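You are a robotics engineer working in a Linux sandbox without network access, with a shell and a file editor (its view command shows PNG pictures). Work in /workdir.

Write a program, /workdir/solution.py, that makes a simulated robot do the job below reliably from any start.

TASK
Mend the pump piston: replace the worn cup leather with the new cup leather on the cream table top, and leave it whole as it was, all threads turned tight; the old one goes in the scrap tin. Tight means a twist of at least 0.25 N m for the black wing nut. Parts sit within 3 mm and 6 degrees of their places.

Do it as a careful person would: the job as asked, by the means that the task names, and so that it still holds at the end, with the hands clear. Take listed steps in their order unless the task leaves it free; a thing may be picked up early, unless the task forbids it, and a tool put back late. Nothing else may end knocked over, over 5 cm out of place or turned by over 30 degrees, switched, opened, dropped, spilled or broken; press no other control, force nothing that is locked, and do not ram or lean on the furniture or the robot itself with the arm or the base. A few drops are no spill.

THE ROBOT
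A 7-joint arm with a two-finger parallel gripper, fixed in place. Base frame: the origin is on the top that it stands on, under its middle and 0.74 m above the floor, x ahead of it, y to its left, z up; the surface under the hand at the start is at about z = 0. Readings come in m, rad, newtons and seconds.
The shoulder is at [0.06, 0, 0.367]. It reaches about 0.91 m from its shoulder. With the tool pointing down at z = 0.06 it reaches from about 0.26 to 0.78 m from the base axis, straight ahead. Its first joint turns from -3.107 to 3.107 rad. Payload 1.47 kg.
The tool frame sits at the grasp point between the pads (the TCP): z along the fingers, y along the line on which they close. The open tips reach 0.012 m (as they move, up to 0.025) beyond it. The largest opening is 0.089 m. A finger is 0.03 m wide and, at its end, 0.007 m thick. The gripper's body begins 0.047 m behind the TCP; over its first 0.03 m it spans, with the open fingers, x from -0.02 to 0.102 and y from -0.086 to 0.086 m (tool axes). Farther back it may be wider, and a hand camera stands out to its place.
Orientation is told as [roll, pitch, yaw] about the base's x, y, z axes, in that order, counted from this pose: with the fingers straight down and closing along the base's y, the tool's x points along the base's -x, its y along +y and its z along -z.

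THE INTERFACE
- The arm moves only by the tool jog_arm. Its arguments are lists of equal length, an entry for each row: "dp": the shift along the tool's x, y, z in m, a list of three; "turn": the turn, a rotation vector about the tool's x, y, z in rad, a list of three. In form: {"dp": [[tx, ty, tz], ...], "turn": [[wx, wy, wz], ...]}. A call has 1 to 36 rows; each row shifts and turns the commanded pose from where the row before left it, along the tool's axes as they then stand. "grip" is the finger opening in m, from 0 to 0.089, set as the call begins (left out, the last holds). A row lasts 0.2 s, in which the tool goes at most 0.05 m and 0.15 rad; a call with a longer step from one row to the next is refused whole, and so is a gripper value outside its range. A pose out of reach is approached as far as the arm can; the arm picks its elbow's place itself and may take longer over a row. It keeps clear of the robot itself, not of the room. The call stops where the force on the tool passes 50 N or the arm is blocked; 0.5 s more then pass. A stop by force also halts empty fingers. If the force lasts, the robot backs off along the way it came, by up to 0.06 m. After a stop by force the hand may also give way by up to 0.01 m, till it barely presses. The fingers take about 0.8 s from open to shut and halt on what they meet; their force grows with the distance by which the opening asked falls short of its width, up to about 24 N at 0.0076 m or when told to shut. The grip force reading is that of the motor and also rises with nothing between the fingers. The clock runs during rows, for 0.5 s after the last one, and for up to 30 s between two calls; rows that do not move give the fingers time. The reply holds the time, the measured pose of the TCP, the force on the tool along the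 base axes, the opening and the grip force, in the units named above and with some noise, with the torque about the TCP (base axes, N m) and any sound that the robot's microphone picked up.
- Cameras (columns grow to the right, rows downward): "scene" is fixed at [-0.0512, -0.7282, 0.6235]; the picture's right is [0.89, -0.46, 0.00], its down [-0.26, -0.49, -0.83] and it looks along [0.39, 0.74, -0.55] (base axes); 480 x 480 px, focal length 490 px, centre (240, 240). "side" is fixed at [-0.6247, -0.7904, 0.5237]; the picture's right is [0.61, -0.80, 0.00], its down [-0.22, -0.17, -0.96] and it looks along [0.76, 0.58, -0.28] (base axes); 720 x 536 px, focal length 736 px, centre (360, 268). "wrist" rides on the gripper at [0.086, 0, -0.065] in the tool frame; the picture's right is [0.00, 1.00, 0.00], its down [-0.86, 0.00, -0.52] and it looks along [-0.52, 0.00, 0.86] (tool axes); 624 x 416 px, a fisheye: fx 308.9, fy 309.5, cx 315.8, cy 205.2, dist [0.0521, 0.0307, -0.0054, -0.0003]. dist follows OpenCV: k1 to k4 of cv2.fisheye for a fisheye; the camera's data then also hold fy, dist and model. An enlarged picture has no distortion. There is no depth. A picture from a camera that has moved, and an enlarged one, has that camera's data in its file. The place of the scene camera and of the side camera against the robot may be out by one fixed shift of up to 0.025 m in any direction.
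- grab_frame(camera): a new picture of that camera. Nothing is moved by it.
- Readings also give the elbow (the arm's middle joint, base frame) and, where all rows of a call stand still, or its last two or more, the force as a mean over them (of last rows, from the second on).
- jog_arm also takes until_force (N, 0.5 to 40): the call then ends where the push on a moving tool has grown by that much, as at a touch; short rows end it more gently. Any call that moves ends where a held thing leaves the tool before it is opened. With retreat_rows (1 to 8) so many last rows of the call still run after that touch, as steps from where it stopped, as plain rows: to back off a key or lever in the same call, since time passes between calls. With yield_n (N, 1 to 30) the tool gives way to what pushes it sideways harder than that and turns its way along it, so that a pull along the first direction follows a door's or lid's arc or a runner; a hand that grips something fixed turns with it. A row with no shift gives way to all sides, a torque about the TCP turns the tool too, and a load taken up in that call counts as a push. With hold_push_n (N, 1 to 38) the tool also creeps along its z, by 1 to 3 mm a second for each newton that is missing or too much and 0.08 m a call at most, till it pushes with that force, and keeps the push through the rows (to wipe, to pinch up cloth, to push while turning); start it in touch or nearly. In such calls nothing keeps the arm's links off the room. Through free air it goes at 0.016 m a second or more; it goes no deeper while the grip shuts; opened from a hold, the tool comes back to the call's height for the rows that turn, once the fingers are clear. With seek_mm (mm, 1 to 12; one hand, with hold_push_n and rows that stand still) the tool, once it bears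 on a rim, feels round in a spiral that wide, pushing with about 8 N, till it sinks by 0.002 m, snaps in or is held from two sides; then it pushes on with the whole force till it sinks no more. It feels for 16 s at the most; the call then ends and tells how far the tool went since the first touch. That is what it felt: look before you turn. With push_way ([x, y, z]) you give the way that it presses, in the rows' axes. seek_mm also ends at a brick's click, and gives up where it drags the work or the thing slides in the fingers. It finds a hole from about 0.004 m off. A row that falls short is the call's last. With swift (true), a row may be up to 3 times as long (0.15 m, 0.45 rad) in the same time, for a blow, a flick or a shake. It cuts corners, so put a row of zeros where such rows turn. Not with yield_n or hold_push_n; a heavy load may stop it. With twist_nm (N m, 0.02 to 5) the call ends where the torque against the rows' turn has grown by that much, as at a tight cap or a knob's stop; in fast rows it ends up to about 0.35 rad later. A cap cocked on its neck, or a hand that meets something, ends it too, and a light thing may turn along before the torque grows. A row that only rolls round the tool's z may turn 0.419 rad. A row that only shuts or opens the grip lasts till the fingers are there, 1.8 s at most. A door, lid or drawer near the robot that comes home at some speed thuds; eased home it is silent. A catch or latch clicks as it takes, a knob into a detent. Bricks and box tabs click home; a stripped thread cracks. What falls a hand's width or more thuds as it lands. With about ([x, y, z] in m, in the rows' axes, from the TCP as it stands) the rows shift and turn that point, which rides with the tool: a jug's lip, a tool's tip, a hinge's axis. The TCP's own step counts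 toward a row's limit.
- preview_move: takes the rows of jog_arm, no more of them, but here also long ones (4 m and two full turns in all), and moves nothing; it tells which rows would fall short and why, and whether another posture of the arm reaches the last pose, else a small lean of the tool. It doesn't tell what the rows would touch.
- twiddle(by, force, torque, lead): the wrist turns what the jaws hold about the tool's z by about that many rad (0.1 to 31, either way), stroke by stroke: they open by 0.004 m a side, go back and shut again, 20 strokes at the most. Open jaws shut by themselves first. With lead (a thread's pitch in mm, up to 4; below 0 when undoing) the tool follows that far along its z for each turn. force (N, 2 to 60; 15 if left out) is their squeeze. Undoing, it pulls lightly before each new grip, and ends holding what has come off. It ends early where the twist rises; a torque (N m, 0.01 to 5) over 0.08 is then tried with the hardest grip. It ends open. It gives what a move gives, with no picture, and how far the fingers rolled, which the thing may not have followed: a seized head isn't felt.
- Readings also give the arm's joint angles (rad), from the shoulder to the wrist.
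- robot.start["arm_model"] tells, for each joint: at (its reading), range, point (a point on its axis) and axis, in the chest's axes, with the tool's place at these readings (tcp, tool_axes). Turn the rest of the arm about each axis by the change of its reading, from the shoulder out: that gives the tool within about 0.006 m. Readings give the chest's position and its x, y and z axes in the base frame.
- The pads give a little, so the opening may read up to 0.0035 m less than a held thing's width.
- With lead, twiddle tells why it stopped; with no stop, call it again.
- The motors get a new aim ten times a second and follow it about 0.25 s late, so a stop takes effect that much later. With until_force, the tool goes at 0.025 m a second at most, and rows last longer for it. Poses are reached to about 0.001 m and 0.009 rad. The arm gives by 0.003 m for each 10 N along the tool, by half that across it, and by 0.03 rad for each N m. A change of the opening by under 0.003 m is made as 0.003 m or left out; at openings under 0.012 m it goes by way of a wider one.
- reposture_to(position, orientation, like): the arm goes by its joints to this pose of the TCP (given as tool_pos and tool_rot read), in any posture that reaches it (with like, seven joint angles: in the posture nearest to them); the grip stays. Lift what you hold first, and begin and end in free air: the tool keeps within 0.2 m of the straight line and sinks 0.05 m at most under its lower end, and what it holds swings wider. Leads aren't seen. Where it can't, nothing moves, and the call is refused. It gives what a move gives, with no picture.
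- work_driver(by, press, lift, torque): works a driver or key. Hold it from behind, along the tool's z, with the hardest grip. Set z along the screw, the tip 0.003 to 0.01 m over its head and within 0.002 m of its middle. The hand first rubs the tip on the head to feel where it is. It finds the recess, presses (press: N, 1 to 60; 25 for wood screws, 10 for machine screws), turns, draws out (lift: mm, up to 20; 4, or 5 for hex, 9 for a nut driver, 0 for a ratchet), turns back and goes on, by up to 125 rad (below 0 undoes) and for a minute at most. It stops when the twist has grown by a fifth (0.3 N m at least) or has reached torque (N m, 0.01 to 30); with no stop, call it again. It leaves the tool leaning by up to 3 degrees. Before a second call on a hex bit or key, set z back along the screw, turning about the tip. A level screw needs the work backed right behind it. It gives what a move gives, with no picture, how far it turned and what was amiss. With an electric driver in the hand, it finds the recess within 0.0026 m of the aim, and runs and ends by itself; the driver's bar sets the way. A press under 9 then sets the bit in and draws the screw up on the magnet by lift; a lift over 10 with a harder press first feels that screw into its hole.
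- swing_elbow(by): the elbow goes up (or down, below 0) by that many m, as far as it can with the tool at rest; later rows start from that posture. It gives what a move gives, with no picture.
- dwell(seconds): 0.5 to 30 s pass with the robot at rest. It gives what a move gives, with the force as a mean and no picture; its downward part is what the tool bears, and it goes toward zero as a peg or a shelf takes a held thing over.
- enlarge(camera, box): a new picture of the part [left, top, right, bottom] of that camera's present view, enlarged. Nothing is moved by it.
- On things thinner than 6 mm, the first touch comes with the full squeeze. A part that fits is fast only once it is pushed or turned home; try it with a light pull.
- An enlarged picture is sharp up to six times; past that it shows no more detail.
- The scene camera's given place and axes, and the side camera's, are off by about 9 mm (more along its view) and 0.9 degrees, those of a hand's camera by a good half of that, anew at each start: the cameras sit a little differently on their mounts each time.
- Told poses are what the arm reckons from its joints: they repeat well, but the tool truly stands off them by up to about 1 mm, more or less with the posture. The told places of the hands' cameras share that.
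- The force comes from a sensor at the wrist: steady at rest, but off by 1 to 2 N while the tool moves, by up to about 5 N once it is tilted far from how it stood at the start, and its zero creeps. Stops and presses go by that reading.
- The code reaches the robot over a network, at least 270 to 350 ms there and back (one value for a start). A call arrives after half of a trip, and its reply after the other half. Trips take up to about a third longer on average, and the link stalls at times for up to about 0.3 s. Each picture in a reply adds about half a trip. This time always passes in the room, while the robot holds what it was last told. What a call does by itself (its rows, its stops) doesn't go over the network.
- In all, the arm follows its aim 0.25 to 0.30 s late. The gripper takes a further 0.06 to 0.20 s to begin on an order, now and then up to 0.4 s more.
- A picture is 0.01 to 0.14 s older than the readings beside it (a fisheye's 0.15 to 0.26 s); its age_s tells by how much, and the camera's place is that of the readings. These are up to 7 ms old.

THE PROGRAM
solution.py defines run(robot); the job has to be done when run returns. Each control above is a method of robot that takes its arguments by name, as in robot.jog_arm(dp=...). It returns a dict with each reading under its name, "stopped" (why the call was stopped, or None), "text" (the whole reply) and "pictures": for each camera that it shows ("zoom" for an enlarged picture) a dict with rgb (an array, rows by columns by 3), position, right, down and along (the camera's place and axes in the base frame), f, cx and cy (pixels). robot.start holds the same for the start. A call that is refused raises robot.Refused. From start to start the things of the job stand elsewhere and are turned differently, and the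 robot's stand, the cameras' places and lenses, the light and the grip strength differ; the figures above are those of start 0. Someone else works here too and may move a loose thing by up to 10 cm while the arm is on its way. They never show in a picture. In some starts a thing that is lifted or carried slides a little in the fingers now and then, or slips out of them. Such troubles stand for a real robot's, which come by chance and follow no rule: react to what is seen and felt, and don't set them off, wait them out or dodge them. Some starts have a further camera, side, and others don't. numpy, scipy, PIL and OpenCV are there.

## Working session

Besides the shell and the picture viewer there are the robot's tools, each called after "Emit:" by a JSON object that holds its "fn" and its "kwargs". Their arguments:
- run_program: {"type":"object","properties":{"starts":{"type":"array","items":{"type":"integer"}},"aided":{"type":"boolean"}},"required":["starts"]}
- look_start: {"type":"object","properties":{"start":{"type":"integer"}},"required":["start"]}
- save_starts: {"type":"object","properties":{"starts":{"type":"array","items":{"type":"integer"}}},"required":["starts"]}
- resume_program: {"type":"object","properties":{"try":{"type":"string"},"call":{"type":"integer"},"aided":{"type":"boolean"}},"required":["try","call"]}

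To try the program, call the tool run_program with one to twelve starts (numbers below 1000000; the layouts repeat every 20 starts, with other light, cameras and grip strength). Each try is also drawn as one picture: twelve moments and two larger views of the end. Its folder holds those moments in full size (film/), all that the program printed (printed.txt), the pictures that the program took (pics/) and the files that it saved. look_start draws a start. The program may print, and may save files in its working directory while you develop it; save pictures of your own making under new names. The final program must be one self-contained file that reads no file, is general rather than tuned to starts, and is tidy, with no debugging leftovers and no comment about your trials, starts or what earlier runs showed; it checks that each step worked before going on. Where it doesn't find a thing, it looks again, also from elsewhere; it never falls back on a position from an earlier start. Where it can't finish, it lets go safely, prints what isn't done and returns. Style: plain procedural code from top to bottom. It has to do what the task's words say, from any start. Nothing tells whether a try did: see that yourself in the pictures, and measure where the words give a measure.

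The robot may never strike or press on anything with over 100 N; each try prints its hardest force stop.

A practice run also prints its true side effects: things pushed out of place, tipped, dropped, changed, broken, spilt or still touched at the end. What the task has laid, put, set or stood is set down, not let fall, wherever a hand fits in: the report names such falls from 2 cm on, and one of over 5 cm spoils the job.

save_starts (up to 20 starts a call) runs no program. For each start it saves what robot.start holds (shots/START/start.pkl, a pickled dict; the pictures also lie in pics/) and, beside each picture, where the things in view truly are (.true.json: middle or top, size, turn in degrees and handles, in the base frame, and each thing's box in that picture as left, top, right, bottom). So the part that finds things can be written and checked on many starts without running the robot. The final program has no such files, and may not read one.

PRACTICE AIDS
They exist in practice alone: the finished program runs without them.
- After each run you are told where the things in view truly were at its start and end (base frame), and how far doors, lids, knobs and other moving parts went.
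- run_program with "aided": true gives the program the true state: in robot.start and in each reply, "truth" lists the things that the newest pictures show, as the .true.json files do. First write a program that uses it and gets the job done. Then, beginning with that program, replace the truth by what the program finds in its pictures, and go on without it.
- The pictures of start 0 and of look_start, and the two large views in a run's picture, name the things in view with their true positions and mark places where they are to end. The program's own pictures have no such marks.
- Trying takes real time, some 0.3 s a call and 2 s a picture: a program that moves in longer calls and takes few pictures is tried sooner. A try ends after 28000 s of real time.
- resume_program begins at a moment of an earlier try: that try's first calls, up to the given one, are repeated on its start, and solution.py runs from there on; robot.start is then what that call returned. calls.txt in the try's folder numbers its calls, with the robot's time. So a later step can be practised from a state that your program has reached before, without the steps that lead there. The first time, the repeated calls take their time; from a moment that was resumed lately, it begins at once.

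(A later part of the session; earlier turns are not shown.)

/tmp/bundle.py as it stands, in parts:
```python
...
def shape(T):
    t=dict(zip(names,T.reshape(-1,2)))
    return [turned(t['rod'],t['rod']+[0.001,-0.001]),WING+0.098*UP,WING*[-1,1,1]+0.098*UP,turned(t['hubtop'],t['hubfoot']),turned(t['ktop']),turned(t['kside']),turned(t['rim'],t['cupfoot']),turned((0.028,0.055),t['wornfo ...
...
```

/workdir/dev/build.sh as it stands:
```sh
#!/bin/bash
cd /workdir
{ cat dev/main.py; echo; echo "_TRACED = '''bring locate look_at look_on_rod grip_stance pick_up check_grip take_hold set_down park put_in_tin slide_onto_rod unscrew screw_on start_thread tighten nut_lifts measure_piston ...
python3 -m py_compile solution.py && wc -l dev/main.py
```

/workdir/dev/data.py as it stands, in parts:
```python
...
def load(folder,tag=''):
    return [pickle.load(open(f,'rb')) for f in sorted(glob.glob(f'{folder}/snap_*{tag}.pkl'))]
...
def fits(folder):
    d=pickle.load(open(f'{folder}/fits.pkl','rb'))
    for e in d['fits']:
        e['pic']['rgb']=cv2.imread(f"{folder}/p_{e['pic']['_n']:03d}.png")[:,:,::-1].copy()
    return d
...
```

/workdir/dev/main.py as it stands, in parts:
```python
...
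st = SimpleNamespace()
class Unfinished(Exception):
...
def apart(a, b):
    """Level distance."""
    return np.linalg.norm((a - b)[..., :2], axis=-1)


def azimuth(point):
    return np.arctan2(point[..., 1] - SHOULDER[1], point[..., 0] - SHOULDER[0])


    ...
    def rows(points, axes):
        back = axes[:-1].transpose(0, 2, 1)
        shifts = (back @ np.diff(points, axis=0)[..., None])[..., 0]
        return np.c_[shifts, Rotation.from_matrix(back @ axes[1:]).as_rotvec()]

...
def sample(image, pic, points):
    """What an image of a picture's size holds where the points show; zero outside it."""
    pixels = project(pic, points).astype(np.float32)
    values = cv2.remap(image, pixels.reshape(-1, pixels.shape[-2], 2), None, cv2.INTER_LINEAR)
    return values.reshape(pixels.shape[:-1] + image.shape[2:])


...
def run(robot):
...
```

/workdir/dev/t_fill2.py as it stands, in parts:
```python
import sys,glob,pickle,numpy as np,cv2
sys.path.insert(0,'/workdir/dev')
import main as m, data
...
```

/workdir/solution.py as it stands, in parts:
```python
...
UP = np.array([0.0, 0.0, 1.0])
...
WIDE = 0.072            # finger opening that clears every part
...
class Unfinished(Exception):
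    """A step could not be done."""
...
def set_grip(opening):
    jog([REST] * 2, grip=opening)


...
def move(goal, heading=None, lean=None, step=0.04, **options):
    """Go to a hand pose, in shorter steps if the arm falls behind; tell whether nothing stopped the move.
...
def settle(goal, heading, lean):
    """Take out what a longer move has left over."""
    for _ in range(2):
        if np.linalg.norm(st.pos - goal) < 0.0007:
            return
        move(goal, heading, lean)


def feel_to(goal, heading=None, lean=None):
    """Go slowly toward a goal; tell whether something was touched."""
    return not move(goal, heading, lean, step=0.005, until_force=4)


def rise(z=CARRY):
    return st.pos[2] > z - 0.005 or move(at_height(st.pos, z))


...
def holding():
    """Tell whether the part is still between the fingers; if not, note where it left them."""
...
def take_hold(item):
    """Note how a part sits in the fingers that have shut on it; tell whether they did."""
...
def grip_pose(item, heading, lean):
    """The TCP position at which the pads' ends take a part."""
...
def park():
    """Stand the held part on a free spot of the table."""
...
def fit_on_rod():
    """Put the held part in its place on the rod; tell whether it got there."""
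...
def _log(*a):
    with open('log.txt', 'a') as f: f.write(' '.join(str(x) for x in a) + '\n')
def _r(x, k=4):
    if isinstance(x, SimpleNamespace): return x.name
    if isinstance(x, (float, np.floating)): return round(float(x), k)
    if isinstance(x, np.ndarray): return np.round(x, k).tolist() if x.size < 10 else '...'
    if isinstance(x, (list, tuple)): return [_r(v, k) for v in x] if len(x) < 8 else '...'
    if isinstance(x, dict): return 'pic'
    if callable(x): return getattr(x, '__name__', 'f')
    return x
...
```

```bash
cd /workdir && cat > dev/cage.py <<'E'
"""Unwrap the valve cage's side from the close-ups of a logged run."""
import sys, pickle, cv2, numpy as np
sys.path.insert(0,'/workdir/dev')
import main as M
cols=[]
for d in sys.argv[1:]:
    D=pickle.load(open(f'/workdir/runs/{d}/fits.pkl','rb'))
    M.st.mount=D['mount']; rod=D['rod']; rows=[]; seen=set()
    for f in D['fits']:
        pic=f['pic']; n=pic['_n']
        if 'name' not in f or n in seen or M.apart(f['pos'],rod)>0.02 or n<24: continue
        seen.add(n)
        im=cv2.imread(f'/workdir/runs/{d}/p_{n:03d}.png')
        a0=M.azimuth(rod)-np.pi/2
        a=a0+np.radians(np.linspace(-75,75,300)); z=np.linspace(0.042,0.014,40)
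        P=np.dstack([np.tile(rod[0]+0.026*np.cos(a),(40,1)),np.tile(rod[1]+0.026*np.sin(a),(40,1)),np.tile(z[:,None],(1,300))])
        s=M.sample(im,pic,P); s=np.clip(s*(90/max(s.mean(),5)),0,255).astype(np.uint8)
        lab=np.zeros((40,130,3),np.uint8); cv2.putText(lab,'%s %d %s'%(d[-3:],n,f['name'][:4]),(2,25),0,0.5,(0,255,255),1)
        rows.append(np.hstack([lab,s]))
    cols.append(np.vstack(rows))
h=max(c.shape[0] for c in cols)
cv2.imwrite('/tmp/m.png',np.hstack([np.pad(c,((0,h-c.shape[0]),(0,0),(0,0))) for c in cols]))
E
ls runs/028_start248 | head -3; python3 dev/cage.py 046_start312 046_start318 046_start314 028_start248 028_start254
```

```text
calls.txt
film.png
fits.pkl
```

View /tmp/m.png

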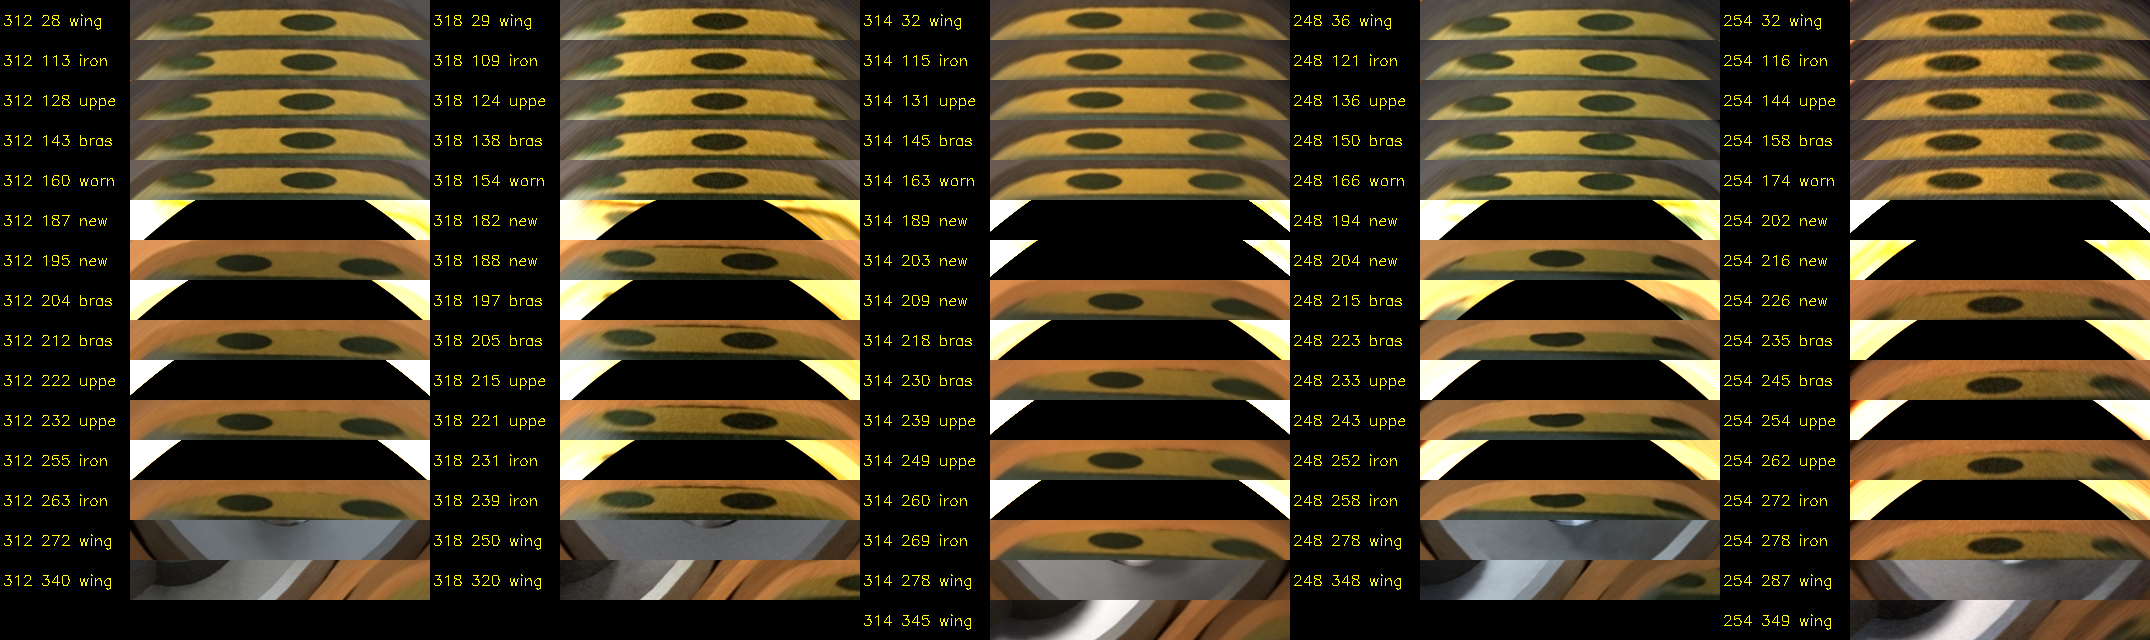

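```bash
cd /workdir && for a in "046_start312 160 167" "046_start318 154 161" "046_start318 182 188" "046_start314 163 170" "046_start314 203 209" "028_start248 166 173" "028_start254 174 181"; do echo == $a; python3 dev/brief.py $a all | grep '^#' | sed 's/ q \[[^]]*\]//' | cut -c1-170; done; echo; for d in runs/045* runs/046*; do echo -n "${d: -3} "; grep -A30 ">bring \['worn" $d/log.txt | grep -B1 "'grip': 0.0}" | head -2 | sed 's/ q \[[^]]*\]//; s/  *#[0-9]* [0-9.]* [0-9]*//; s/{[^}]*}//' | tr '\n' ' ' | cut -c1-220; echo; done | grep -v '^$'
```

```text
== 046_start312 160 167
#161 2 {grip: 0.072} [0.3008 -0.3903 0.1797] [0.002 0.005 0.552] F [0.1 -0.1 0.2] w 0.072
#162 3  [0.3014 -0.3897 0.1049] [0.0 0.0 0.552] F [-0.1 -0.2 0.6] w 0.072
#163 8 {uf4} [0.3008 -0.3903 0.0704] [0.0 0.0 0.552] F [0.1 0.0 0.4] w 0.072
#164 2 {grip: 0.0} [0.3008 -0.3901 0.0704] [-0.002 0.0 0.552] F [-0.33 0.39 1.61] w 0.0496
#165 4  [0.3003 -0.3899 0.18] [0.0 0.0 0.552] F [0.0 -0.4 -0.1] w 0.0496
#166 10  [0.5934 -0.3543 0.2203] [-0.004 0.0 1.506] F [0.0 -0.3 0.0] w 0.0496
== 046_start318 154 161
#155 2 {grip: 0.072} [0.3512 -0.3404 0.1797] [0.007 0.002 0.701] F [-0.3 0.3 0.1] w 0.0718
#156 3  [0.3498 -0.3399 0.1049] [-0.002 0.0 0.71] F [-0.3 0.5 0.1] w 0.0718
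#157 8 {uf4} [0.3499 -0.3399 0.0712] [-0.002 0.002 0.71] F [-0.3 0.3 0.2] w 0.0718
#158 2  [0.3501 -0.3399 0.0702] [-0.002 0.001 0.701] F [-0.2 0.3 0.1] w 0.0718
#159 2 {grip: 0.0} [0.35 -0.34 0.071] [-0.001 -0.005 0.702] F [-0.11 0.49 0.56] w 0.0503
#160 4  [0.3511 -0.3398 0.1793] [0.002 -0.005 0.702] F [-0.1 0.4 -0.2] w 0.0503
#161 15  [0.677 -0.2596 0.2196] [0.002 0.0 2.442] F [-0.3 0.2 0.1] w 0.0503
== 046_start318 182 188
#183 3  [0.3486 -0.3412 0.1487] [-0.004 -0.131 0.707] F [-0.3 0.4 -0.3] w 0.05
#184 18 {uf4} [0.3494 -0.3411 0.0706] [0.002 -0.138 0.709] F [-1.0 0.8 0.6] w 0.0555 STOP row 18: touch
#185 2 {grip: 0.072} [0.3495 -0.3413 0.0705] [0.002 -0.138 0.709] F [-0.42 0.46 -0.07] w 0.0718
#186 4  [0.3493 -0.3408 0.1805] [0.002 -0.138 0.709] F [-0.3 0.4 -0.3] w 0.0718
#187 3  [0.3498 -0.3408 0.1802] [-0.004 -0.006 0.708] F [-0.3 0.4 0.1] w 0.0718
== 046_start314 163 170
#164 2 {grip: 0.072} [0.6295 -0.0775 0.1797] [-0.004 0.003 1.436] F [0.0 0.2 0.0] w 0.0716
#165 3  [0.6293 -0.0771 0.1045] [0.005 0.003 1.436] F [0.1 0.1 0.0] w 0.0716
#166 8 {uf4} [0.63 -0.0786 0.0711] [-0.002 -0.002 1.435] F [0.0 -0.2 0.1] w 0.0716
#167 2  [0.6297 -0.0772 0.0699] [-0.002 -0.002 1.435] F [0.1 0.0 0.1] w 0.0716
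#168 2 {grip: 0.0} [0.6296 -0.0771 0.071] [0.004 0.004 1.434] F [-0.15 -0.1 1.67] w 0.05
#169 4  [0.629 -0.0772 0.179] [0.0 0.002 1.436] F [0.1 0.1 -0.3] w 0.05
#170 21  [0.3255 0.164 0.2201] [0.002 0.002 -2.293] F [0.2 -0.1 -0.3] w 0.05
== 046_start314 203 209
#204 2  [0.6299 -0.0778 0.1466] [0.002 0.005 1.439] F [0.2 0.1 -0.3] w 0.0505
#205 18 {uf4} [0.6294 -0.0785 0.0694] [0.002 0.005 1.439] F [0.0 0.0 -0.3] w 0.05 STOP row 18: touch
#206 2 {grip: 0.071} [0.6294 -0.0786 0.0695] [0.002 0.005 1.439] F [0.07 0.03 -0.2] w 0.0713
#207 4  [0.6299 -0.0786 0.1804] [0.002 0.005 1.439] F [0.2 0.0 -0.3] w 0.0713
#208 2  [0.6297 -0.0777 0.1803] [0.002 0.005 1.439] F [0.0 0.1 -0.1] w 0.0713
== 028_start248 166 173
#167 2 {grip: 0.072} [0.2911 -0.15 0.1802] [0.002 0.003 0.995] F [0.3 0.6 0.2] w 0.0716
#168 3  [0.2901 -0.1502 0.1044] [0.0 0.0 0.986] F [-0.2 0.6 0.1] w 0.0716
#169 8 {uf4} [0.291 -0.1507 0.0702] [-0.002 0.002 0.995] F [0.1 0.6 0.4] w 0.0716
#170 2  [0.2898 -0.1507 0.0703] [-0.002 0.002 0.995] F [-0.1 0.3 0.4] w 0.0716
#171 2  [0.2901 -0.1495 0.0701] [-0.002 0.002 0.995] F [-0.1 0.4 0.5] w 0.0716
#172 2 {grip: 0.0} [0.2909 -0.1495 0.07] [0.002 -0.003 0.995] F [-0.09 0.62 0.81] w 0.0496
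#173 4  [0.2904 -0.1493 0.1799] [0.002 -0.003 0.995] F [-0.2 0.6 0.2] w 0.0496
== 028_start254 174 181
#175 2 {grip: 0.072} [0.6294 -0.0776 0.1797] [-0.003 0.007 1.433] F [0.1 -0.3 -0.3] w 0.0714
#176 3  [0.6288 -0.0789 0.1043] [0.002 -0.002 1.433] F [0.6 -0.5 0.1] w 0.0714
#177 8 {uf4} [0.6297 -0.0776 0.0709] [0.0 -0.002 1.433] F [0.3 -0.5 0.0] w 0.0714
#178 2  [0.6298 -0.0776 0.0699] [0.0 -0.002 1.433] F [0.4 -0.7 0.1] w 0.0714
#179 2  [0.6289 -0.0789 0.0699] [0.0 -0.002 1.433] F [0.4 -0.2 0.2] w 0.0714
#180 2 {grip: 0.0} [0.6294 -0.0791 0.0708] [0.002 0.0 1.44] F [-0.54 -0.02 2.02] w 0.0502
#181 4  [0.629 -0.078 0.179] [0.002 0.0 1.44] F [0.3 -0.3 -0.2] w 0.0502

301   [0.29, -0.1996, 0.0698] [-0.005, 0.0, 0.856] F [-0.2, -0.3, 0.4] M -0.01 w 0.0721    [0.2899, -0.1999, 0.0704] [-0.005, 0.0, 0.856] F [-0.54, 0.27, 2.99] M -0.01 w 0.0503  
303   [0.3896, -0.0996, 0.0708] [-0.002, 0.002, 1.278] F [-0.2, 0.1, 0.0] M 0.01 w 0.0717    [0.39, -0.0997, 0.0724] [-0.002, 0.0, 1.278] F [-0.69, 0.22, 2.34] M 0.02 w 0.0504  
304   [0.3399, -0.0992, 0.071] [0.002, -0.009, 1.23] F [-0.4, -0.1, -0.1] M -0.01 w 0.0717    [0.3404, -0.0995, 0.0719] [0.002, -0.009, 1.23] F [-0.95, 0.08, 2.45] M 0.0 w 0.0508  
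306   [0.3903, -0.1495, 0.0705] [-0.002, 0.002, 1.145] F [-0.2, 0.7, -0.3] M 0.01 w 0.0716    [0.3903, -0.1495, 0.071] [0.003, 0.0, 1.145] F [-0.99, 1.32, 2.12] M -0.01 w 0.0507  
307   [0.3393, 0.3497, 0.0708] [-0.009, -0.004, 2.47] F [-0.2, 0.1, -0.3] M -0.01 w 0.0724    [0.3396, 0.3501, 0.0716] [-0.009, -0.004, 2.468] F [0.46, 0.84, 0.97] M -0.01 w 0.0504  
308   [0.2901, -0.1505, 0.0697] [-0.002, 0.0, 0.988] F [0.4, 0.1, 0.4] M 0.0 w 0.0724    [0.2902, -0.1503, 0.0704] [-0.002, 0.0, 0.988] F [-0.5, 0.49, 3.87] M 0.0 w 0.0496  
315   [0.3903, -0.2496, 0.0702] [-0.005, 0.001, 0.93] F [0.6, 0.0, 0.0] M 0.0 w 0.0722    [0.3907, -0.25, 0.0709] [-0.005, 0.001, 0.93] F [0.08, 0.36, 1.89] M 0.0 w 0.05  
316   [0.3005, -0.3896, 0.0706] [-0.002, -0.003, 0.547] F [-0.2, -0.3, 0.2] M 0.01 w 0.072    [0.3004, -0.3896, 0.0704] [-0.005, -0.005, 0.548] F [-0.52, -0.06, 1.09] M 0.01 w 0.0496  
321   [0.2903, -0.199, 0.0697] [0.0, -0.002, 0.855] F [0.2, 0.1, 0.1] M -0.01 w 0.0717    [0.2907, -0.1993, 0.0706] [0.0, -0.002, 0.855] F [0.13, 0.19, 0.54] M -0.01 w 0.0506  
323   [0.3901, -0.0991, 0.0697] [0.007, 0.002, 1.283] F [0.0, 0.6, 0.1] M 0.02 w 0.0716    [0.3903, -0.099, 0.0705] [0.0, 0.0, 1.281] F [-0.61, 0.63, 1.63] M 0.01 w 0.0504  
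330   [0.4005, -0.3904, 0.0698] [-0.009, -0.002, 0.717] F [0.1, -0.2, 0.4] M -0.01 w 0.072    [0.4008, -0.3904, 0.0707] [-0.009, -0.002, 0.717] F [-0.07, 0.05, 1.04] M -0.01 w 0.0504  
339   [0.2907, -0.2496, 0.0695] [0.003, 0.003, 0.745] F [-0.2, -0.4, 0.2] M 0.0 w 0.0715    [0.2906, -0.2499, 0.0703] [0.003, 0.003, 0.745] F [-0.59, 0.1, 2.2] M -0.02 w 0.0504  
300   [0.3404, -0.2505, 0.0701] [0.007, -0.007, 0.838] F [-0.8, 0.1, -0.2] M 0.0 w 0.0716    [0.3405, -0.2508, 0.0708] [0.007, -0.007, 0.838] F [-1.35, 0.44, 1.81] M 0.0 w 0.0504  
302   [0.1347, -0.2763, 0.0699] [0.0, 0.0, 0.264] F [-1.0, -0.3, 0.0] M 0.01 w 0.072    [0.1346, -0.2761, 0.0704] [0.0, 0.0, 0.264] F [-0.84, 0.01, 0.54] M -0.01 w 0.0506  
305   [0.3402, 0.3502, 0.0705] [-0.002, 0.002, 2.47] F [0.6, -0.2, 0.0] M 0.0 w 0.0724    [0.3399, 0.3499, 0.0711] [-0.002, 0.002, 2.47] F [0.25, -0.38, 0.44] M 0.01 w 0.0508  
309   [0.5586, 0.007, 0.0702] [0.0, 0.004, 1.585] F [0.0, -0.3, 0.2] M -0.01 w 0.0716    [0.5589, 0.007, 0.0712] [-0.002, 0.004, 1.585] F [-0.56, -0.23, 1.7] M -0.01 w 0.0508  
311   [0.3, -0.3899, 0.0693] [0.007, -0.004, 0.544] F [0.3, -0.1, 0.2] M -0.01 w 0.072    [0.3, -0.3901, 0.0702] [0.007, -0.005, 0.544] F [0.07, 0.21, 2.0] M -0.02 w 0.0499  
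312   [0.3008, -0.3903, 0.0704] [0.0, 0.0, 0.552] F [0.1, 0.0, 0.4] M 0.0 w 0.072    [0.3008, -0.3901, 0.0704] [-0.002, 0.0, 0.552] F [-0.33, 0.39, 1.61] M 0.0 w 0.0496  
313   [0.4, -0.3894, 0.0693] [0.007, -0.003, 0.717] F [-0.8, 0.7, 0.2] M -0.02 w 0.0718    [0.3999, -0.3894, 0.0706] [0.005, -0.003, 0.719] F [-0.28, 0.36, 0.65] M -0.01 w 0.0503  
314   [0.6297, -0.0772, 0.0699] [-0.002, -0.002, 1.435] F [0.1, 0.0, 0.1] M 0.01 w 0.0716    [0.6296, -0.0771, 0.071] [0.004, 0.004, 1.434] F [-0.15, -0.1, 1.67] M 0.01 w 0.05  
317   [0.3905, -0.1003, 0.0695] [0.003, -0.005, 1.27] F [0.4, 0.2, -0.1] M 0.0 w 0.0716    [0.3898, -0.1001, 0.0703] [0.002, -0.003, 1.27] F [0.13, 0.29, 0.22] M 0.0 w 0.0496  
318   [0.3501, -0.3399, 0.0702] [-0.002, 0.001, 0.701] F [-0.2, 0.3, 0.1] M 0.0 w 0.0718    [0.35, -0.34, 0.071] [-0.001, -0.005, 0.702] F [-0.11, 0.49, 0.56] M 0.0 w 0.0503  
322   [0.1347, -0.2761, 0.0705] [0.0, 0.002, 0.26] F [0.3, 0.2, 0.3] M 0.02 w 0.072    [0.1347, -0.2759, 0.071] [-0.002, 0.002, 0.26] F [0.11, 0.3, 1.34] M 0.0 w 0.0499  
334   [0.6292, -0.078, 0.0697] [0.002, -0.003, 1.431] F [0.2, 0.0, 0.4] M 0.01 w 0.0715    [0.6297, -0.078, 0.0706] [0.002, -0.003, 1.431] F [-0.23, 0.08, 1.95] M 0.0 w 0.0505  
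```

```bash
cd /workdir && cat dev/build_resume.sh; cat dev/harness2.py | head -60; python3 - <<'E'
import re,glob
n=0
for d in sorted(glob.glob('runs/0[234]*_start*')):
    try: L=open(d+'/log.txt').read().split('\n')
    except: continue
    cur=None; prev=None
    for l in L:
        m=re.match(r">bring \['([a-z ]+)', '(\w+)'",l)
        if m: cur=m.group(1)+' '+m.group(2)
        m=re.search(r"^\s+#(\d+) .* w ([\d.]+)",l)
        if m:
            w=float(m.group(2))
            if prev and "'grip'" not in l and 0.002<w-prev<0.01 and prev<0.053 and 'leather' in (cur or ''): print(d[5:],cur,prev,re.sub(r' q \[.*?\]','',l.strip())[:150])
            prev=w
E
```

```text
#!/bin/bash
cd /workdir; bash dev/build.sh; cat dev/harness2.py >> solution.py; python3 -m py_compile solution.py

# ================= practice only: go on from a moment of an earlier try =================
import re as _re, glob as _glob
_CASES = [('013_start110', 136), ('013_start109', 209), ('012_start74', 300), ('012_start77', 278)]
def _resume(robot):
    st.robot, st.hand, st.bad_spots = robot, None, []
    here = np.array(robot.start['tool_pos'])
    def pos_at(run, n):
        out = None
        for l in open(f'/workdir/runs/{run}/log.txt'):
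            m = _re.match(r' *#(\d+) .*?(\[[-0-9., e]*\]) \[[^\]]*\] F', l)
            if m and int(m[1]) <= n: out = np.array(eval(m[2]))
        return out
    run, n = min(_CASES, key=lambda c: np.linalg.norm(pos_at(*c) - here))
    print(run, n)
    d = _pk.load(open(f'/workdir/runs/{run}/fits.pkl', 'rb'))
    pics = [dict(e['pic'], rgb=cv2.imread(f"/workdir/runs/{run}/p_{e['pic']['_n']:03d}.png")[:, :, ::-1].copy()) for e in d['fits'] if 'out' not in e][:5]
    jog([REST], grip=WIDE)
    robot.start = dict(st.reply, pictures=robot.grab_frame(camera='wrist')['pictures'])
    eye, axes = camera(robot.start['pictures']['wrist'], np.zeros(6))
    st.camera_shift, st.camera_axes = (eye - st.pos) @ st.axes, st.axes.T @ axes
    st.mount, st.rod = d['mount'], d['rod']
    make_things(); learn_table_colour(pics); map_room(pics)
    for item in (st.nut, st.keeper, st.upper, st.spacer, st.worn): item.place = st.rod + item.seat * UP
    for thing in (st.tin, st.new): thing.place = sightings(thing, pics, SHOULDER, 0.86)[0]
    steps = [(item, park, parked) for item in (st.nut, st.keeper, st.upper, st.spacer)] + [(st.worn, put_in_tin, in_tin)]
    steps += [(item, fit_on_rod, seated) for item in (st.new, st.spacer, st.upper, st.keeper, st.nut)]
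    k = -1
    for l in open(f'/workdir/runs/{run}/log.txt'):
        s = l.strip(); m = _re.match(r'#(\d+)', s)
        if m and int(m[1]) > n: break
        if s.startswith('>bring'):
            if k >= 5: steps[k][0].place = st.rod + steps[k][0].seat * UP
            k += 1
        if s.startswith('>set_down'): steps[k][0].place = np.array(eval(s.split(' ', 1)[1])[0])
    item = steps[k][0]; item.fallen = True; item.place = at_height(st.pos, 0)
    locate(st.tin)
    bring(item, park if k >= 5 else steps[k][1], parked)
    rise(HIGH)
_run = _resume
021_start133 new leather fit_on_rod 0.0505 #257 546.2 3 {'hold_push_n': 7, 'seek_mm': 4} [0.4006, -0.3891, 0.0697] [0.002, 0.033, 0.715] F [-0.51, 0.14, 3.29] M 0.02 w 0.0555 STOP stopped in ro
021_start133 upper leather fit_on_rod 0.05 #369 793.8 3 {'hold_push_n': 7, 'seek_mm': 4} [0.4012, -0.3882, 0.0985] [-0.007, 0.012, 0.719] F [-0.7, 0.3, 2.58] M 0.01 w 0.0553 STOP stopped in row
021_start137 new leather fit_on_rod 0.0496 #242 557.2 3 {'hold_push_n': 7, 'seek_mm': 4} [0.3891, -0.0995, 0.0687] [-0.007, 0.009, 1.253] F [0.03, 0.05, 5.56] M -0.03 w 0.0547
021_start139 new leather fit_on_rod 0.0496 #244 559.0 3 {'hold_push_n': 7, 'seek_mm': 4} [0.288, -0.2523, 0.0704] [-0.004, -0.199, 0.749] F [-0.83, -0.48, 3.35] M 0.03 w 0.0548 STOP stopped in 
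021_start142 new leather fit_on_rod 0.0516 #236 543.8 3 {'hold_push_n': 7, 'seek_mm': 4} [0.1341, -0.2746, 0.0675] [-0.005, 0.012, 0.264] F [0.75, 0.22, 4.33] M -0.01 w 0.056 STOP stopped in ro
022_start160 upper leather fit_on_rod 0.0504 #259 516.2 3 {'hold_push_n': 7, 'seek_mm': 4} [0.3405, -0.2495, 0.0975] [-0.006, 0.021, 0.84] F [-1.08, 0.43, 4.57] M 0.01 w 0.0556 STOP stopped in ro
022_start173 new leather fit_on_rod 0.0504 #186 388.5 3 {'hold_push_n': 7, 'seek_mm': 4} [0.4001, -0.3907, 0.0695] [-0.002, 0.016, 0.717] F [-0.97, 0.74, 3.41] M 0.02 w 0.056 STOP stopped in ro
022_start173 upper leather fit_on_rod 0.05 #221 456.7 3 {'hold_push_n': 7, 'seek_mm': 4} [0.401, -0.3902, 0.0978] [0.002, 0.025, 0.716] F [-0.89, 0.8, 4.48] M 0.03 w 0.0555 STOP stopped in row 
022_start175 new leather fit_on_rod 0.0509 #205 438.6 3 {'hold_push_n': 7, 'seek_mm': 4} [0.39, -0.2482, 0.0686] [-0.012, 0.007, 0.897] F [0.2, -0.47, 5.81] M -0.01 w 0.0551
022_start175 upper leather fit_on_rod 0.0505 #255 550.0 3 {'hold_push_n': 7, 'seek_mm': 4} [0.3904, -0.2486, 0.0983] [-0.002, 0.009, 0.918] F [-0.96, -0.7, 5.28] M -0.01 w 0.0547 STOP stopped in 
022_start176 new leather fit_on_rod 0.0496 #183 381.1 3 {'hold_push_n': 7, 'seek_mm': 4} [0.3004, -0.3899, 0.0691] [0.002, 0.002, 0.555] F [-0.52, 0.11, 1.23] M 0.01 w 0.0548 STOP stopped in ro
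022_start179 new leather fit_on_rod 0.0506 #197 427.4 3 {'hold_push_n': 7, 'seek_mm': 4} [0.2924, -0.2489, 0.0664] [-0.003, 0.005, 0.715] F [-1.03, 0.97, 5.26] M -0.09 w 0.055
025_start210 upper leather fit_on_rod 0.0502 #220 467.8 3 {'hold_push_n': 7, 'seek_mm': 4} [0.401, -0.39, 0.0976] [-0.002, 0.01, 0.709] F [-1.02, 0.12, 5.19] M 0.01 w 0.0555 STOP stopped in row 3
028_start242 new leather fit_on_rod 0.0504 #192 419.3 3 {'hold_push_n': 7, 'seek_mm': 4} [0.1309, -0.2754, 0.0692] [-0.017, -0.15, 0.255] F [-0.08, -0.51, 3.95] M 0.01 w 0.0556 STOP stopped in 
028_start253 new leather fit_on_rod 0.0508 #190 398.7 3 {'hold_push_n': 7, 'seek_mm': 4} [0.4, -0.3882, 0.0684] [-0.003, -0.002, 0.707] F [-0.85, 0.46, 4.52] M 0.01 w 0.056 STOP stopped in row 
028_start257 new leather fit_on_rod 0.05 #190 424.1 3 {'hold_push_n': 7, 'seek_mm': 4} [0.3894, -0.0978, 0.0685] [-0.002, 0.028, 1.246] F [-0.12, -0.05, 5.44] M -0.01 w 0.0548
029_start244 upper leather fit_on_rod 0.0502 #242 535.8 3 {'hold_push_n': 7, 'seek_mm': 4} [0.3405, -0.0997, 0.0983] [0.005, 0.009, 1.218] F [-0.59, 0.43, 4.38] M 0.0 w 0.0551 STOP stopped in row
029_start260 new leather fit_on_rod 0.05 #211 452.1 3 {'hold_push_n': 7, 'seek_mm': 4} [0.3412, -0.2504, 0.0674] [0.002, 0.013, 0.843] F [-0.3, -0.49, 4.11] M 0.01 w 0.0556 STOP stopped in ro
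029_start260 upper leather fit_on_rod 0.05 #248 544.2 3 {'hold_push_n': 7, 'seek_mm': 4} [0.3412, -0.2488, 0.0958] [0.003, 0.009, 0.866] F [0.13, -0.48, 6.26] M 0.01 w 0.0553
029_start261 upper leather fit_on_rod 0.0495 #264 570.7 3 {'hold_push_n': 7, 'seek_mm': 4} [0.2909, -0.2, 0.1188] [0.005, 0.009, 0.855] F [-1.03, 0.58, 4.04] M -0.01 w 0.0549 STOP stopped in row 
029_start263 upper leather fit_on_rod 0.05 #227 497.0 3 {'hold_push_n': 7, 'seek_mm': 4} [0.3889, -0.0987, 0.0974] [-0.014, 0.021, 1.26] F [0.16, -0.61, 5.39] M -0.01 w 0.0552
029_start276 new leather fit_on_rod 0.0501 #261 586.6 3 {'hold_push_n': 7, 'seek_mm': 4} [0.2997, -0.3905, 0.0693] [-0.009, 0.007, 0.555] F [-0.5, 0.31, 3.13] M 0.01 w 0.0549 STOP stopped in ro
044_start265 new leather fit_on_rod 0.0496 #198 444.3 3 {'hold_push_n': 7, 'seek_mm': 4} [0.3401, 0.3503, 0.068] [0.007, -0.012, 2.478] F [-0.55, 0.04, 6.16] M -0.01 w 0.0552
044_start270 new leather fit_on_rod 0.0504 #198 434.7 3 {'hold_push_n': 7, 'seek_mm': 4} [0.3998, -0.3887, 0.0676] [-0.01, 0.005, 0.695] F [-0.66, 0.04, 5.48] M 0.04 w 0.0552
044_start271 new leather fit_on_rod 0.0512 #217 507.0 3 {'hold_push_n': 7, 'seek_mm': 4} [0.3034, -0.3867, 0.0657] [-0.01, 0.103, 0.541] F [0.22, 0.65, 5.86] M 0.0 w 0.0552
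044_start272 new leather fit_on_rod 0.0506 #185 417.4 3 {'hold_push_n': 7, 'seek_mm': 4} [0.2977, -0.3906, 0.0695] [-0.002, -0.143, 0.562] F [-1.12, 0.6, 5.12] M 0.01 w 0.056 STOP stopped in ro
044_start273 upper leather fit_on_rod 0.0508 #232 514.5 3 {'hold_push_n': 7, 'seek_mm': 4} [0.3998, -0.3898, 0.0958] [-0.017, 0.011, 0.693] F [-0.64, -0.48, 5.76] M 0.01 w 0.0556
044_start274 new leather fit_on_rod 0.05 #206 496.0 3 {'hold_push_n': 7, 'seek_mm': 4} [0.628, -0.0769, 0.0678] [-0.002, 0.019, 1.454] F [-1.35, 0.82, 6.19] M 0.04 w 0.0553
044_start274 upper leather fit_on_rod 0.0504 #242 566.3 3 {'hold_push_n': 7, 'seek_mm': 4} [0.6295, -0.0755, 0.0971] [-0.003, 0.033, 1.442] F [-1.82, 0.28, 4.46] M 0.01 w 0.0556 STOP stopped in r
044_start279 upper leather fit_on_rod 0.0513 #282 594.0 3 {'hold_push_n': 7, 'seek_mm': 4} [0.2908, -0.2497, 0.0963] [0.023, 0.002, 0.735] F [-0.02, 0.89, 5.92] M -0.02 w 0.0555 STOP stopped in r
044_start280 new leather fit_on_rod 0.0504 #190 419.8 3 {'hold_push_n': 7, 'seek_mm': 4} [0.3392, -0.2513, 0.0669] [-0.002, 0.007, 0.843] F [-0.8, 0.32, 5.1] M -0.01 w 0.0556 STOP stopped in ro
044_start282 upper leather fit_on_rod 0.05 #234 524.3 3 {'hold_push_n': 7, 'seek_mm': 4} [0.1334, -0.2759, 0.0982] [0.004, -0.004, 0.27] F [-0.29, 0.19, 4.36] M 0.0 w 0.0553 STOP stopped in row
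044_start289 new leather fit_on_rod 0.0508 #205 470.1 3 {'hold_push_n': 7, 'seek_mm': 4} [0.56, 0.0065, 0.0677] [0.023, 0.004, 1.587] F [-1.06, 0.18, 5.62] M 0.01 w 0.0552
045_start301 upper leather fit_on_rod 0.0503 #222 459.0 3 {'hold_push_n': 7, 'seek_mm': 4} [0.2913, -0.1986, 0.0959] [0.009, 0.016, 0.866] F [-0.43, -1.03, 5.71] M 0.01 w 0.0551 STOP stopped in r
045_start306 new leather fit_on_rod 0.0503 #201 418.4 3 {'hold_push_n': 7, 'seek_mm': 4} [0.3907, -0.1489, 0.069] [-0.005, 0.019, 1.146] F [-1.12, 0.74, 3.76] M 0.0 w 0.056 STOP stopped in row 
045_start306 upper leather fit_on_rod 0.0503 #234 490.1 3 {'hold_push_n': 7, 'seek_mm': 4} [0.3908, -0.1483, 0.0977] [0.002, 0.014, 1.141] F [-1.94, 0.13, 4.58] M 0.02 w 0.056 STOP stopped in row
045_start307 upper leather fit_on_rod 0.0504 #242 567.6 3 {'hold_push_n': 7, 'seek_mm': 4} [0.3379, 0.3512, 0.0983] [0.007, 0.026, 2.466] F [-0.64, -0.82, 5.84] M 0.0 w 0.0552
045_start315 upper leather fit_on_rod 0.05 #249 534.0 3 {'hold_push_n': 7, 'seek_mm': 4} [0.3916, -0.2489, 0.0975] [0.007, 0.005, 0.948] F [0.43, -0.17, 6.3] M 0.0 w 0.0551
045_start321 new leather fit_on_rod 0.0509 #189 410.1 3 {'hold_push_n': 7, 'seek_mm': 4} [0.2888, -0.2015, 0.0661] [-0.003, -0.154, 0.834] F [-0.38, -0.18, 5.08] M -0.01 w 0.056
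045_start330 upper leather fit_on_rod 0.0504 #223 464.4 3 {'hold_push_n': 7, 'seek_mm': 4} [0.4006, -0.391, 0.098] [-0.004, 0.014, 0.714] F [-0.78, 0.36, 5.26] M -0.02 w 0.0555 STOP stopped in ro
046_start300 new leather fit_on_rod 0.0508 #192 421.8 3 {'hold_push_n': 7, 'seek_mm': 4} [0.3404, -0.2498, 0.0674] [-0.005, 0.025, 0.817] F [-1.15, -0.25, 5.25] M 0.04 w 0.0556
046_start305 upper leather fit_on_rod 0.05 #222 484.9 3 {'hold_push_n': 7, 'seek_mm': 4} [0.3385, 0.3495, 0.0963] [0.0, 0.023, 2.484] F [0.44, -0.05, 5.88] M 0.02 w 0.0547
046_start313 new leather fit_on_rod 0.0503 #220 477.5 3 {'hold_push_n': 7, 'seek_mm': 4} [0.401, -0.3889, 0.0688] [0.008, 0.014, 0.708] F [-1.58, 0.72, 3.47] M -0.01 w 0.0555 STOP stopped in ro
046_start313 upper leather fit_on_rod 0.05 #257 562.9 3 {'hold_push_n': 7, 'seek_mm': 4} [0.4015, -0.3879, 0.0978] [0.002, 0.005, 0.75] F [-0.7, 0.86, 6.61] M -0.04 w 0.0551
046_start314 upper leather fit_on_rod 0.05 #244 595.9 3 {'hold_push_n': 7, 'seek_mm': 4} [0.6293, -0.079, 0.0977] [-0.005, -0.007, 1.436] F [0.51, 0.04, 6.49] M 0.03 w 0.0551
046_start318 new leather fit_on_rod 0.05 #184 402.9 18 {'until_force': 4} [0.3494, -0.3411, 0.0706] [0.002, -0.138, 0.709] F [-1.0, 0.8, 0.6] M -0.01 w 0.0555 STOP stopped in row 18: the forc
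046_start322 worn leather put_in_tin 0.0499 #165 360.2 4  [0.1343, -0.2764, 0.1795] [0.005, 0.002, 0.26] F [0.2, 0.4, 0.2] M 0.01 w 0.0547
046_start322 new leather fit_on_rod 0.0496 #190 419.5 3 {'hold_push_n': 7, 'seek_mm': 4} [0.1319, -0.276, 0.0998] [-0.021, -0.162, 0.263] F [-0.25, 0.39, 5.11] M 0.02 w 0.0547
```

```bash
cd /workdir && ls shots/0/pics | head -4; python3 -c "
import json,glob
print([x for x in json.load(open(glob.glob('shots/0/pics/*scene.true.json')[0])) if 'cage' in str(x)][:1])" | cut -c1-500
cat > dev/harness5.py <<'E'

# ================= practice only: what turns the valve cage =================
_bring5, _jog5 = bring, jog
def _cage():
    for cam in ('scene', 'wrist'):
        for x in st.robot._r.grab_frame(camera=cam).get('truth') or []:
            if 'cage' in x['name']: return x.get('yaw'), x.get('centre')
def _watch(rows, **o):
    out = _jog5(rows, **o)
    if st.pos[2] < 0.08 or _W[0]: _log('      CAGE', _cage())
    _W[0] = st.pos[2] < 0.08
    return out
_W = [False]
def bring(item, put, arrived):
    global jog
    if item is st.worn:
        _log('      CAGE', _cage()); jog = _watch
    _bring5(item, put, arrived)
    if item is st.new:
        for k in range(10):
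            heading, lean = azimuth(st.rod) - np.pi / 2, (0.0, -0.15)[k % 2]
            _log('CYCLE', k, lean)
            goal = grip_pose(item, heading, lean)
            move(goal + 0.03 * UP, heading, lean, grip=WIDE); feel_to(goal, heading, lean); settle(goal, heading, lean)
            set_grip(0.0); take_hold(item); rise()
            if not (holding() and fit_on_rod()):
                if holding(): rise(); park()
                _bring5(item, put, arrived)
            item.place = st.rod + item.seat * UP
        raise Unfinished('test over')
E
bash dev/build.sh; cat dev/harness5.py >> solution.py; python3 -m py_compile solution.py
```

```text
000_scene.json
000_scene.png
000_scene.true.json
000_side.json
[]
1158 dev/main.py
```

```bash
cd /workdir && head -c 900 shots/0/pics/000_scene.true.json; echo; grep -l cage shots/*/pics/000_scene.true.json | wc -l; ls shots | wc -l; grep -m3 "FIT.*brass" runs/028_start248/log.txt
```

```text
{"time_s": 0.0, "things": [{"name": "valve cage", "centre": [0.34, -0.25, 0.028], "size": [0.052, 0.052, 0.024], "yaw": -90.0, "tilt": 0, "foot_top_z": [0.016, 0.04], "box": [306, 331, 337, 351]}, {"name": "cup leather", "centre": [0.221, -0.172, 0.008], "size": [0.056, 0.056, 0.015], "yaw": 17.0, "tilt": 0, "foot_top_z": [0.0, 0.015], "box": [224, 324, 255, 351]}, {"name": "brass spacer", "centre": [0.34, -0.25, 0.057], "size": [0.046, 0.046, 0.026], "yaw": -90.0, "tilt": 0, "foot_top_z": [0.044, 0.07], "box": [308, 320, 337, 334]}, {"name": "cup leather", "centre": [0.34, -0.25, 0.077], "size": [0.056, 0.056, 0.015], "yaw": -90.0, "tilt": 0, "foot_top_z": [0.07, 0.085], "box": [307, 303, 341, 327]}, {"name": "iron keeper", "centre": [0.34, -0.25, 0.086], "size": [0.046, 0.046, 0.024], "yaw": -90.0, "tilt": 0, "foot_top_z": [0.074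, 0.098], "box": [310, 297, 339, 321]}, {"name": "black w
20
20
        FIT #150 [0.2907, -0.1509, 0.0569] tilt 0.00 ang 0.000 score 0.74 ('brass spacer', [0.29, -0.151, 0.057], -90.0, 0)
      FIT #162 [0.0204, -0.3082, 0.013] tilt 0.00 ang 0.000 score 0.88 ('brass spacer', [0.021, -0.308, 0.013], -59.0, 0)
      FIT #206 [0.0205, -0.308, 0.013] tilt 0.00 ang 0.000 score 0.88 ('brass spacer', [0.021, -0.308, 0.013], -59.0, 0)
```

Emit:
{"fn": "run_program", "kwargs": {"starts": [312,318,248,301], "aided": true}}

```text
start 312: the program ran to its end; ended at 821 s after 437 calls; force stops 0; side effects: none; picture: runs/047_start312/film.png
truly, at the start (base frame, m): valve cage middle [0.3, -0.39, 0.028], turned -180.0 degrees; cup leather middle [0.357, -0.48, 0.008], turned -62.0 degrees; brass spacer middle [0.3, -0.39, 0.057], turned -180.0 degrees; cup leather middle [0.3, -0.39, 0.077], turned -180.0 degrees; iron keeper middle [0.3, -0.39, 0.086], turned -180.0 degrees; black wing nut middle [0.3, -0.39, 0.108], turned -180.0 degrees; worn cup leather middle [0.3, -0.39, 0.048], turned -180.0 degrees; scrap tin top [0.592, -0.356, 0.004], turned 151.0 degrees; pump barrel middle [-0.1, -0.69, 0.13], turned 180.0 degrees; tallow pot middle [-0.13, -0.39, 0.031], turned 180.0 degrees
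truly, at the end (base frame, m): valve cage middle [0.3, -0.391, 0.028], turned 172.0 degrees; cup leather middle [0.299, -0.39, 0.048], turned 87.0 degrees; brass spacer middle [0.084, -0.349, 0.013], turned -118.0 degrees; cup leather middle [0.163, -0.458, 0.008], turned -110.0 degrees; iron keeper middle [0.2, -0.276, 0.012], turned -129.0 degrees; black wing nut middle [0.358, -0.252, 0.01], turned 117.0 degrees; worn cup leather middle [0.593, -0.355, 0.012], turned -126.0 degrees; scrap tin top [0.592, -0.356, 0.004], turned 151.0 degrees; pump piston leaflet middle [0.505, -0.656, 0.133], turned -179.0 degrees; scrap tin middle [0.592, -0.356, 0.018], turned 151.0 degrees
Stopped: test over. Not done: new leather fitted; brass spacer fitted; upper leather fitted; iron keeper fitted; wing nut screwed on tight
t 820.6

start 318: the program ran to its end; ended at 827 s after 441 calls; force stops 0; side effects: none; picture: runs/047_start318/film.png
truly, at the start (base frame, m): valve cage middle [0.35, -0.34, 0.028], turned -180.0 degrees; cup leather middle [0.235, -0.097, 0.008], turned -2.0 degrees; brass spacer middle [0.35, -0.34, 0.057], turned -180.0 degrees; cup leather middle [0.35, -0.34, 0.077], turned -180.0 degrees; iron keeper middle [0.35, -0.34, 0.086], turned -180.0 degrees; black wing nut middle [0.35, -0.34, 0.108], turned -180.0 degrees; worn cup leather middle [0.35, -0.34, 0.048], turned -180.0 degrees; scrap tin top [0.678, -0.26, 0.004], turned -151.0 degrees; pump barrel middle [-0.05, -0.64, 0.13], turned 180.0 degrees; tallow pot middle [-0.08, -0.34, 0.031], turned 180.0 degrees; pump piston leaflet middle [0.486, -0.605, 0.133], turned -169.0 degrees
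truly, at the end (base frame, m): valve cage middle [0.35, -0.341, 0.028], turned -165.0 degrees; cup leather middle [0.351, -0.34, 0.048], turned -128.0 degrees; brass spacer middle [0.492, -0.402, 0.013], turned 18.0 degrees; cup leather middle [0.195, -0.345, 0.008], turned -109.0 degrees; iron keeper middle [0.332, -0.187, 0.012], turned -77.0 degrees; black wing nut middle [0.476, -0.257, 0.01], turned 126.0 degrees; worn cup leather middle [0.678, -0.26, 0.012], turned -71.0 degrees; scrap tin top [0.678, -0.26, 0.004], turned -151.0 degrees; pump piston leaflet middle [0.486, -0.605, 0.133], turned -169.0 degrees
Stopped: test over. Not done: new leather fitted; brass spacer fitted; upper leather fitted; iron keeper fitted; wing nut screwed on tight
t 826.7

start 248: the program ran to its end; ended at 949 s after 560 calls; force stops 1, the hardest at 50 N; side effects: none; picture: runs/047_start248/film.png
truly, at the start (base frame, m): valve cage middle [0.29, -0.15, 0.028], turned -90.0 degrees; cup leather middle [0.153, -0.319, 0.008], turned -43.0 degrees; brass spacer middle [0.29, -0.15, 0.057], turned -90.0 degrees; cup leather middle [0.29, -0.15, 0.077], turned -90.0 degrees; iron keeper middle [0.29, -0.15, 0.086], turned -90.0 degrees; black wing nut middle [0.29, -0.15, 0.108], turned -90.0 degrees; worn cup leather middle [0.29, -0.15, 0.048], turned -90.0 degrees; scrap tin top [0.289, 0.106, 0.004], turned -86.0 degrees; pump piston leaflet middle [0.518, -0.076, 0.133], turned -73.0 degrees; scrap tin middle [0.289, 0.106, 0.018], turned -86.0 degrees
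truly, at the end (base frame, m): valve cage middle [0.291, -0.15, 0.028], turned -89.0 degrees; cup leather middle [0.29, -0.15, 0.048], turned 63.0 degrees; brass spacer middle [0.021, -0.307, 0.013], turned -64.0 degrees; cup leather middle [0.314, -0.443, 0.008], turned -18.0 degrees; iron keeper middle [0.429, -0.276, 0.012], turned -4.0 degrees; black wing nut middle [0.287, -0.316, 0.01], turned -78.0 degrees; worn cup leather middle [0.289, 0.107, 0.012], turned 67.0 degrees; scrap tin top [0.289, 0.106, 0.004], turned -86.0 degrees; pump piston leaflet middle [0.518, -0.076, 0.133], turned -73.0 degrees; scrap tin middle [0.289, 0.106, 0.018], turned -86.0 degrees
Stopped: test over. Not done: new leather fitted; brass spacer fitted; upper leather fitted; iron keeper fitted; wing nut screwed on tight
t 948.8

start 301: the program ran to its end; ended at 849 s after 490 calls; force stops 0; side effects: none; picture: runs/047_start301/film.png
truly, at the start (base frame, m): valve cage middle [0.29, -0.2, 0.028], turned -90.0 degrees; cup leather middle [0.156, -0.181, 0.008], turned -114.0 degrees; brass spacer middle [0.29, -0.2, 0.057], turned -90.0 degrees; cup leather middle [0.29, -0.2, 0.077], turned -90.0 degrees; iron keeper middle [0.29, -0.2, 0.086], turned -90.0 degrees; black wing nut middle [0.29, -0.2, 0.108], turned -90.0 degrees; worn cup leather middle [0.29, -0.2, 0.048], turned -90.0 degrees; scrap tin top [0.312, 0.019, 0.004], turned -96.0 degrees; pump piston leaflet middle [0.542, -0.155, 0.133], turned -87.0 degrees; scrap tin middle [0.312, 0.019, 0.018], turned -96.0 degrees
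truly, at the end (base frame, m): valve cage middle [0.291, -0.2, 0.028], turned -92.0 degrees; cup leather middle [0.291, -0.2, 0.048], turned -143.0 degrees; brass spacer middle [0.247, -0.476, 0.013], turned 17.0 degrees; cup leather middle [0.114, -0.307, 0.008], turned -39.0 degrees; iron keeper middle [0.364, -0.384, 0.012], turned -8.0 degrees; black wing nut middle [0.237, -0.347, 0.01], turned -86.0 degrees; worn cup leather middle [0.313, 0.02, 0.012], turned 9.0 degrees; scrap tin top [0.312, 0.019, 0.004], turned -96.0 degrees; pump piston leaflet middle [0.542, -0.155, 0.133], turned -87.0 degrees; scrap tin middle [0.312, 0.019, 0.018], turned -96.0 degrees
Stopped: test over. Not done: new leather fitted; brass spacer fitted; upper leather fitted; iron keeper fitted; wing nut screwed on tight
t 848.5
```

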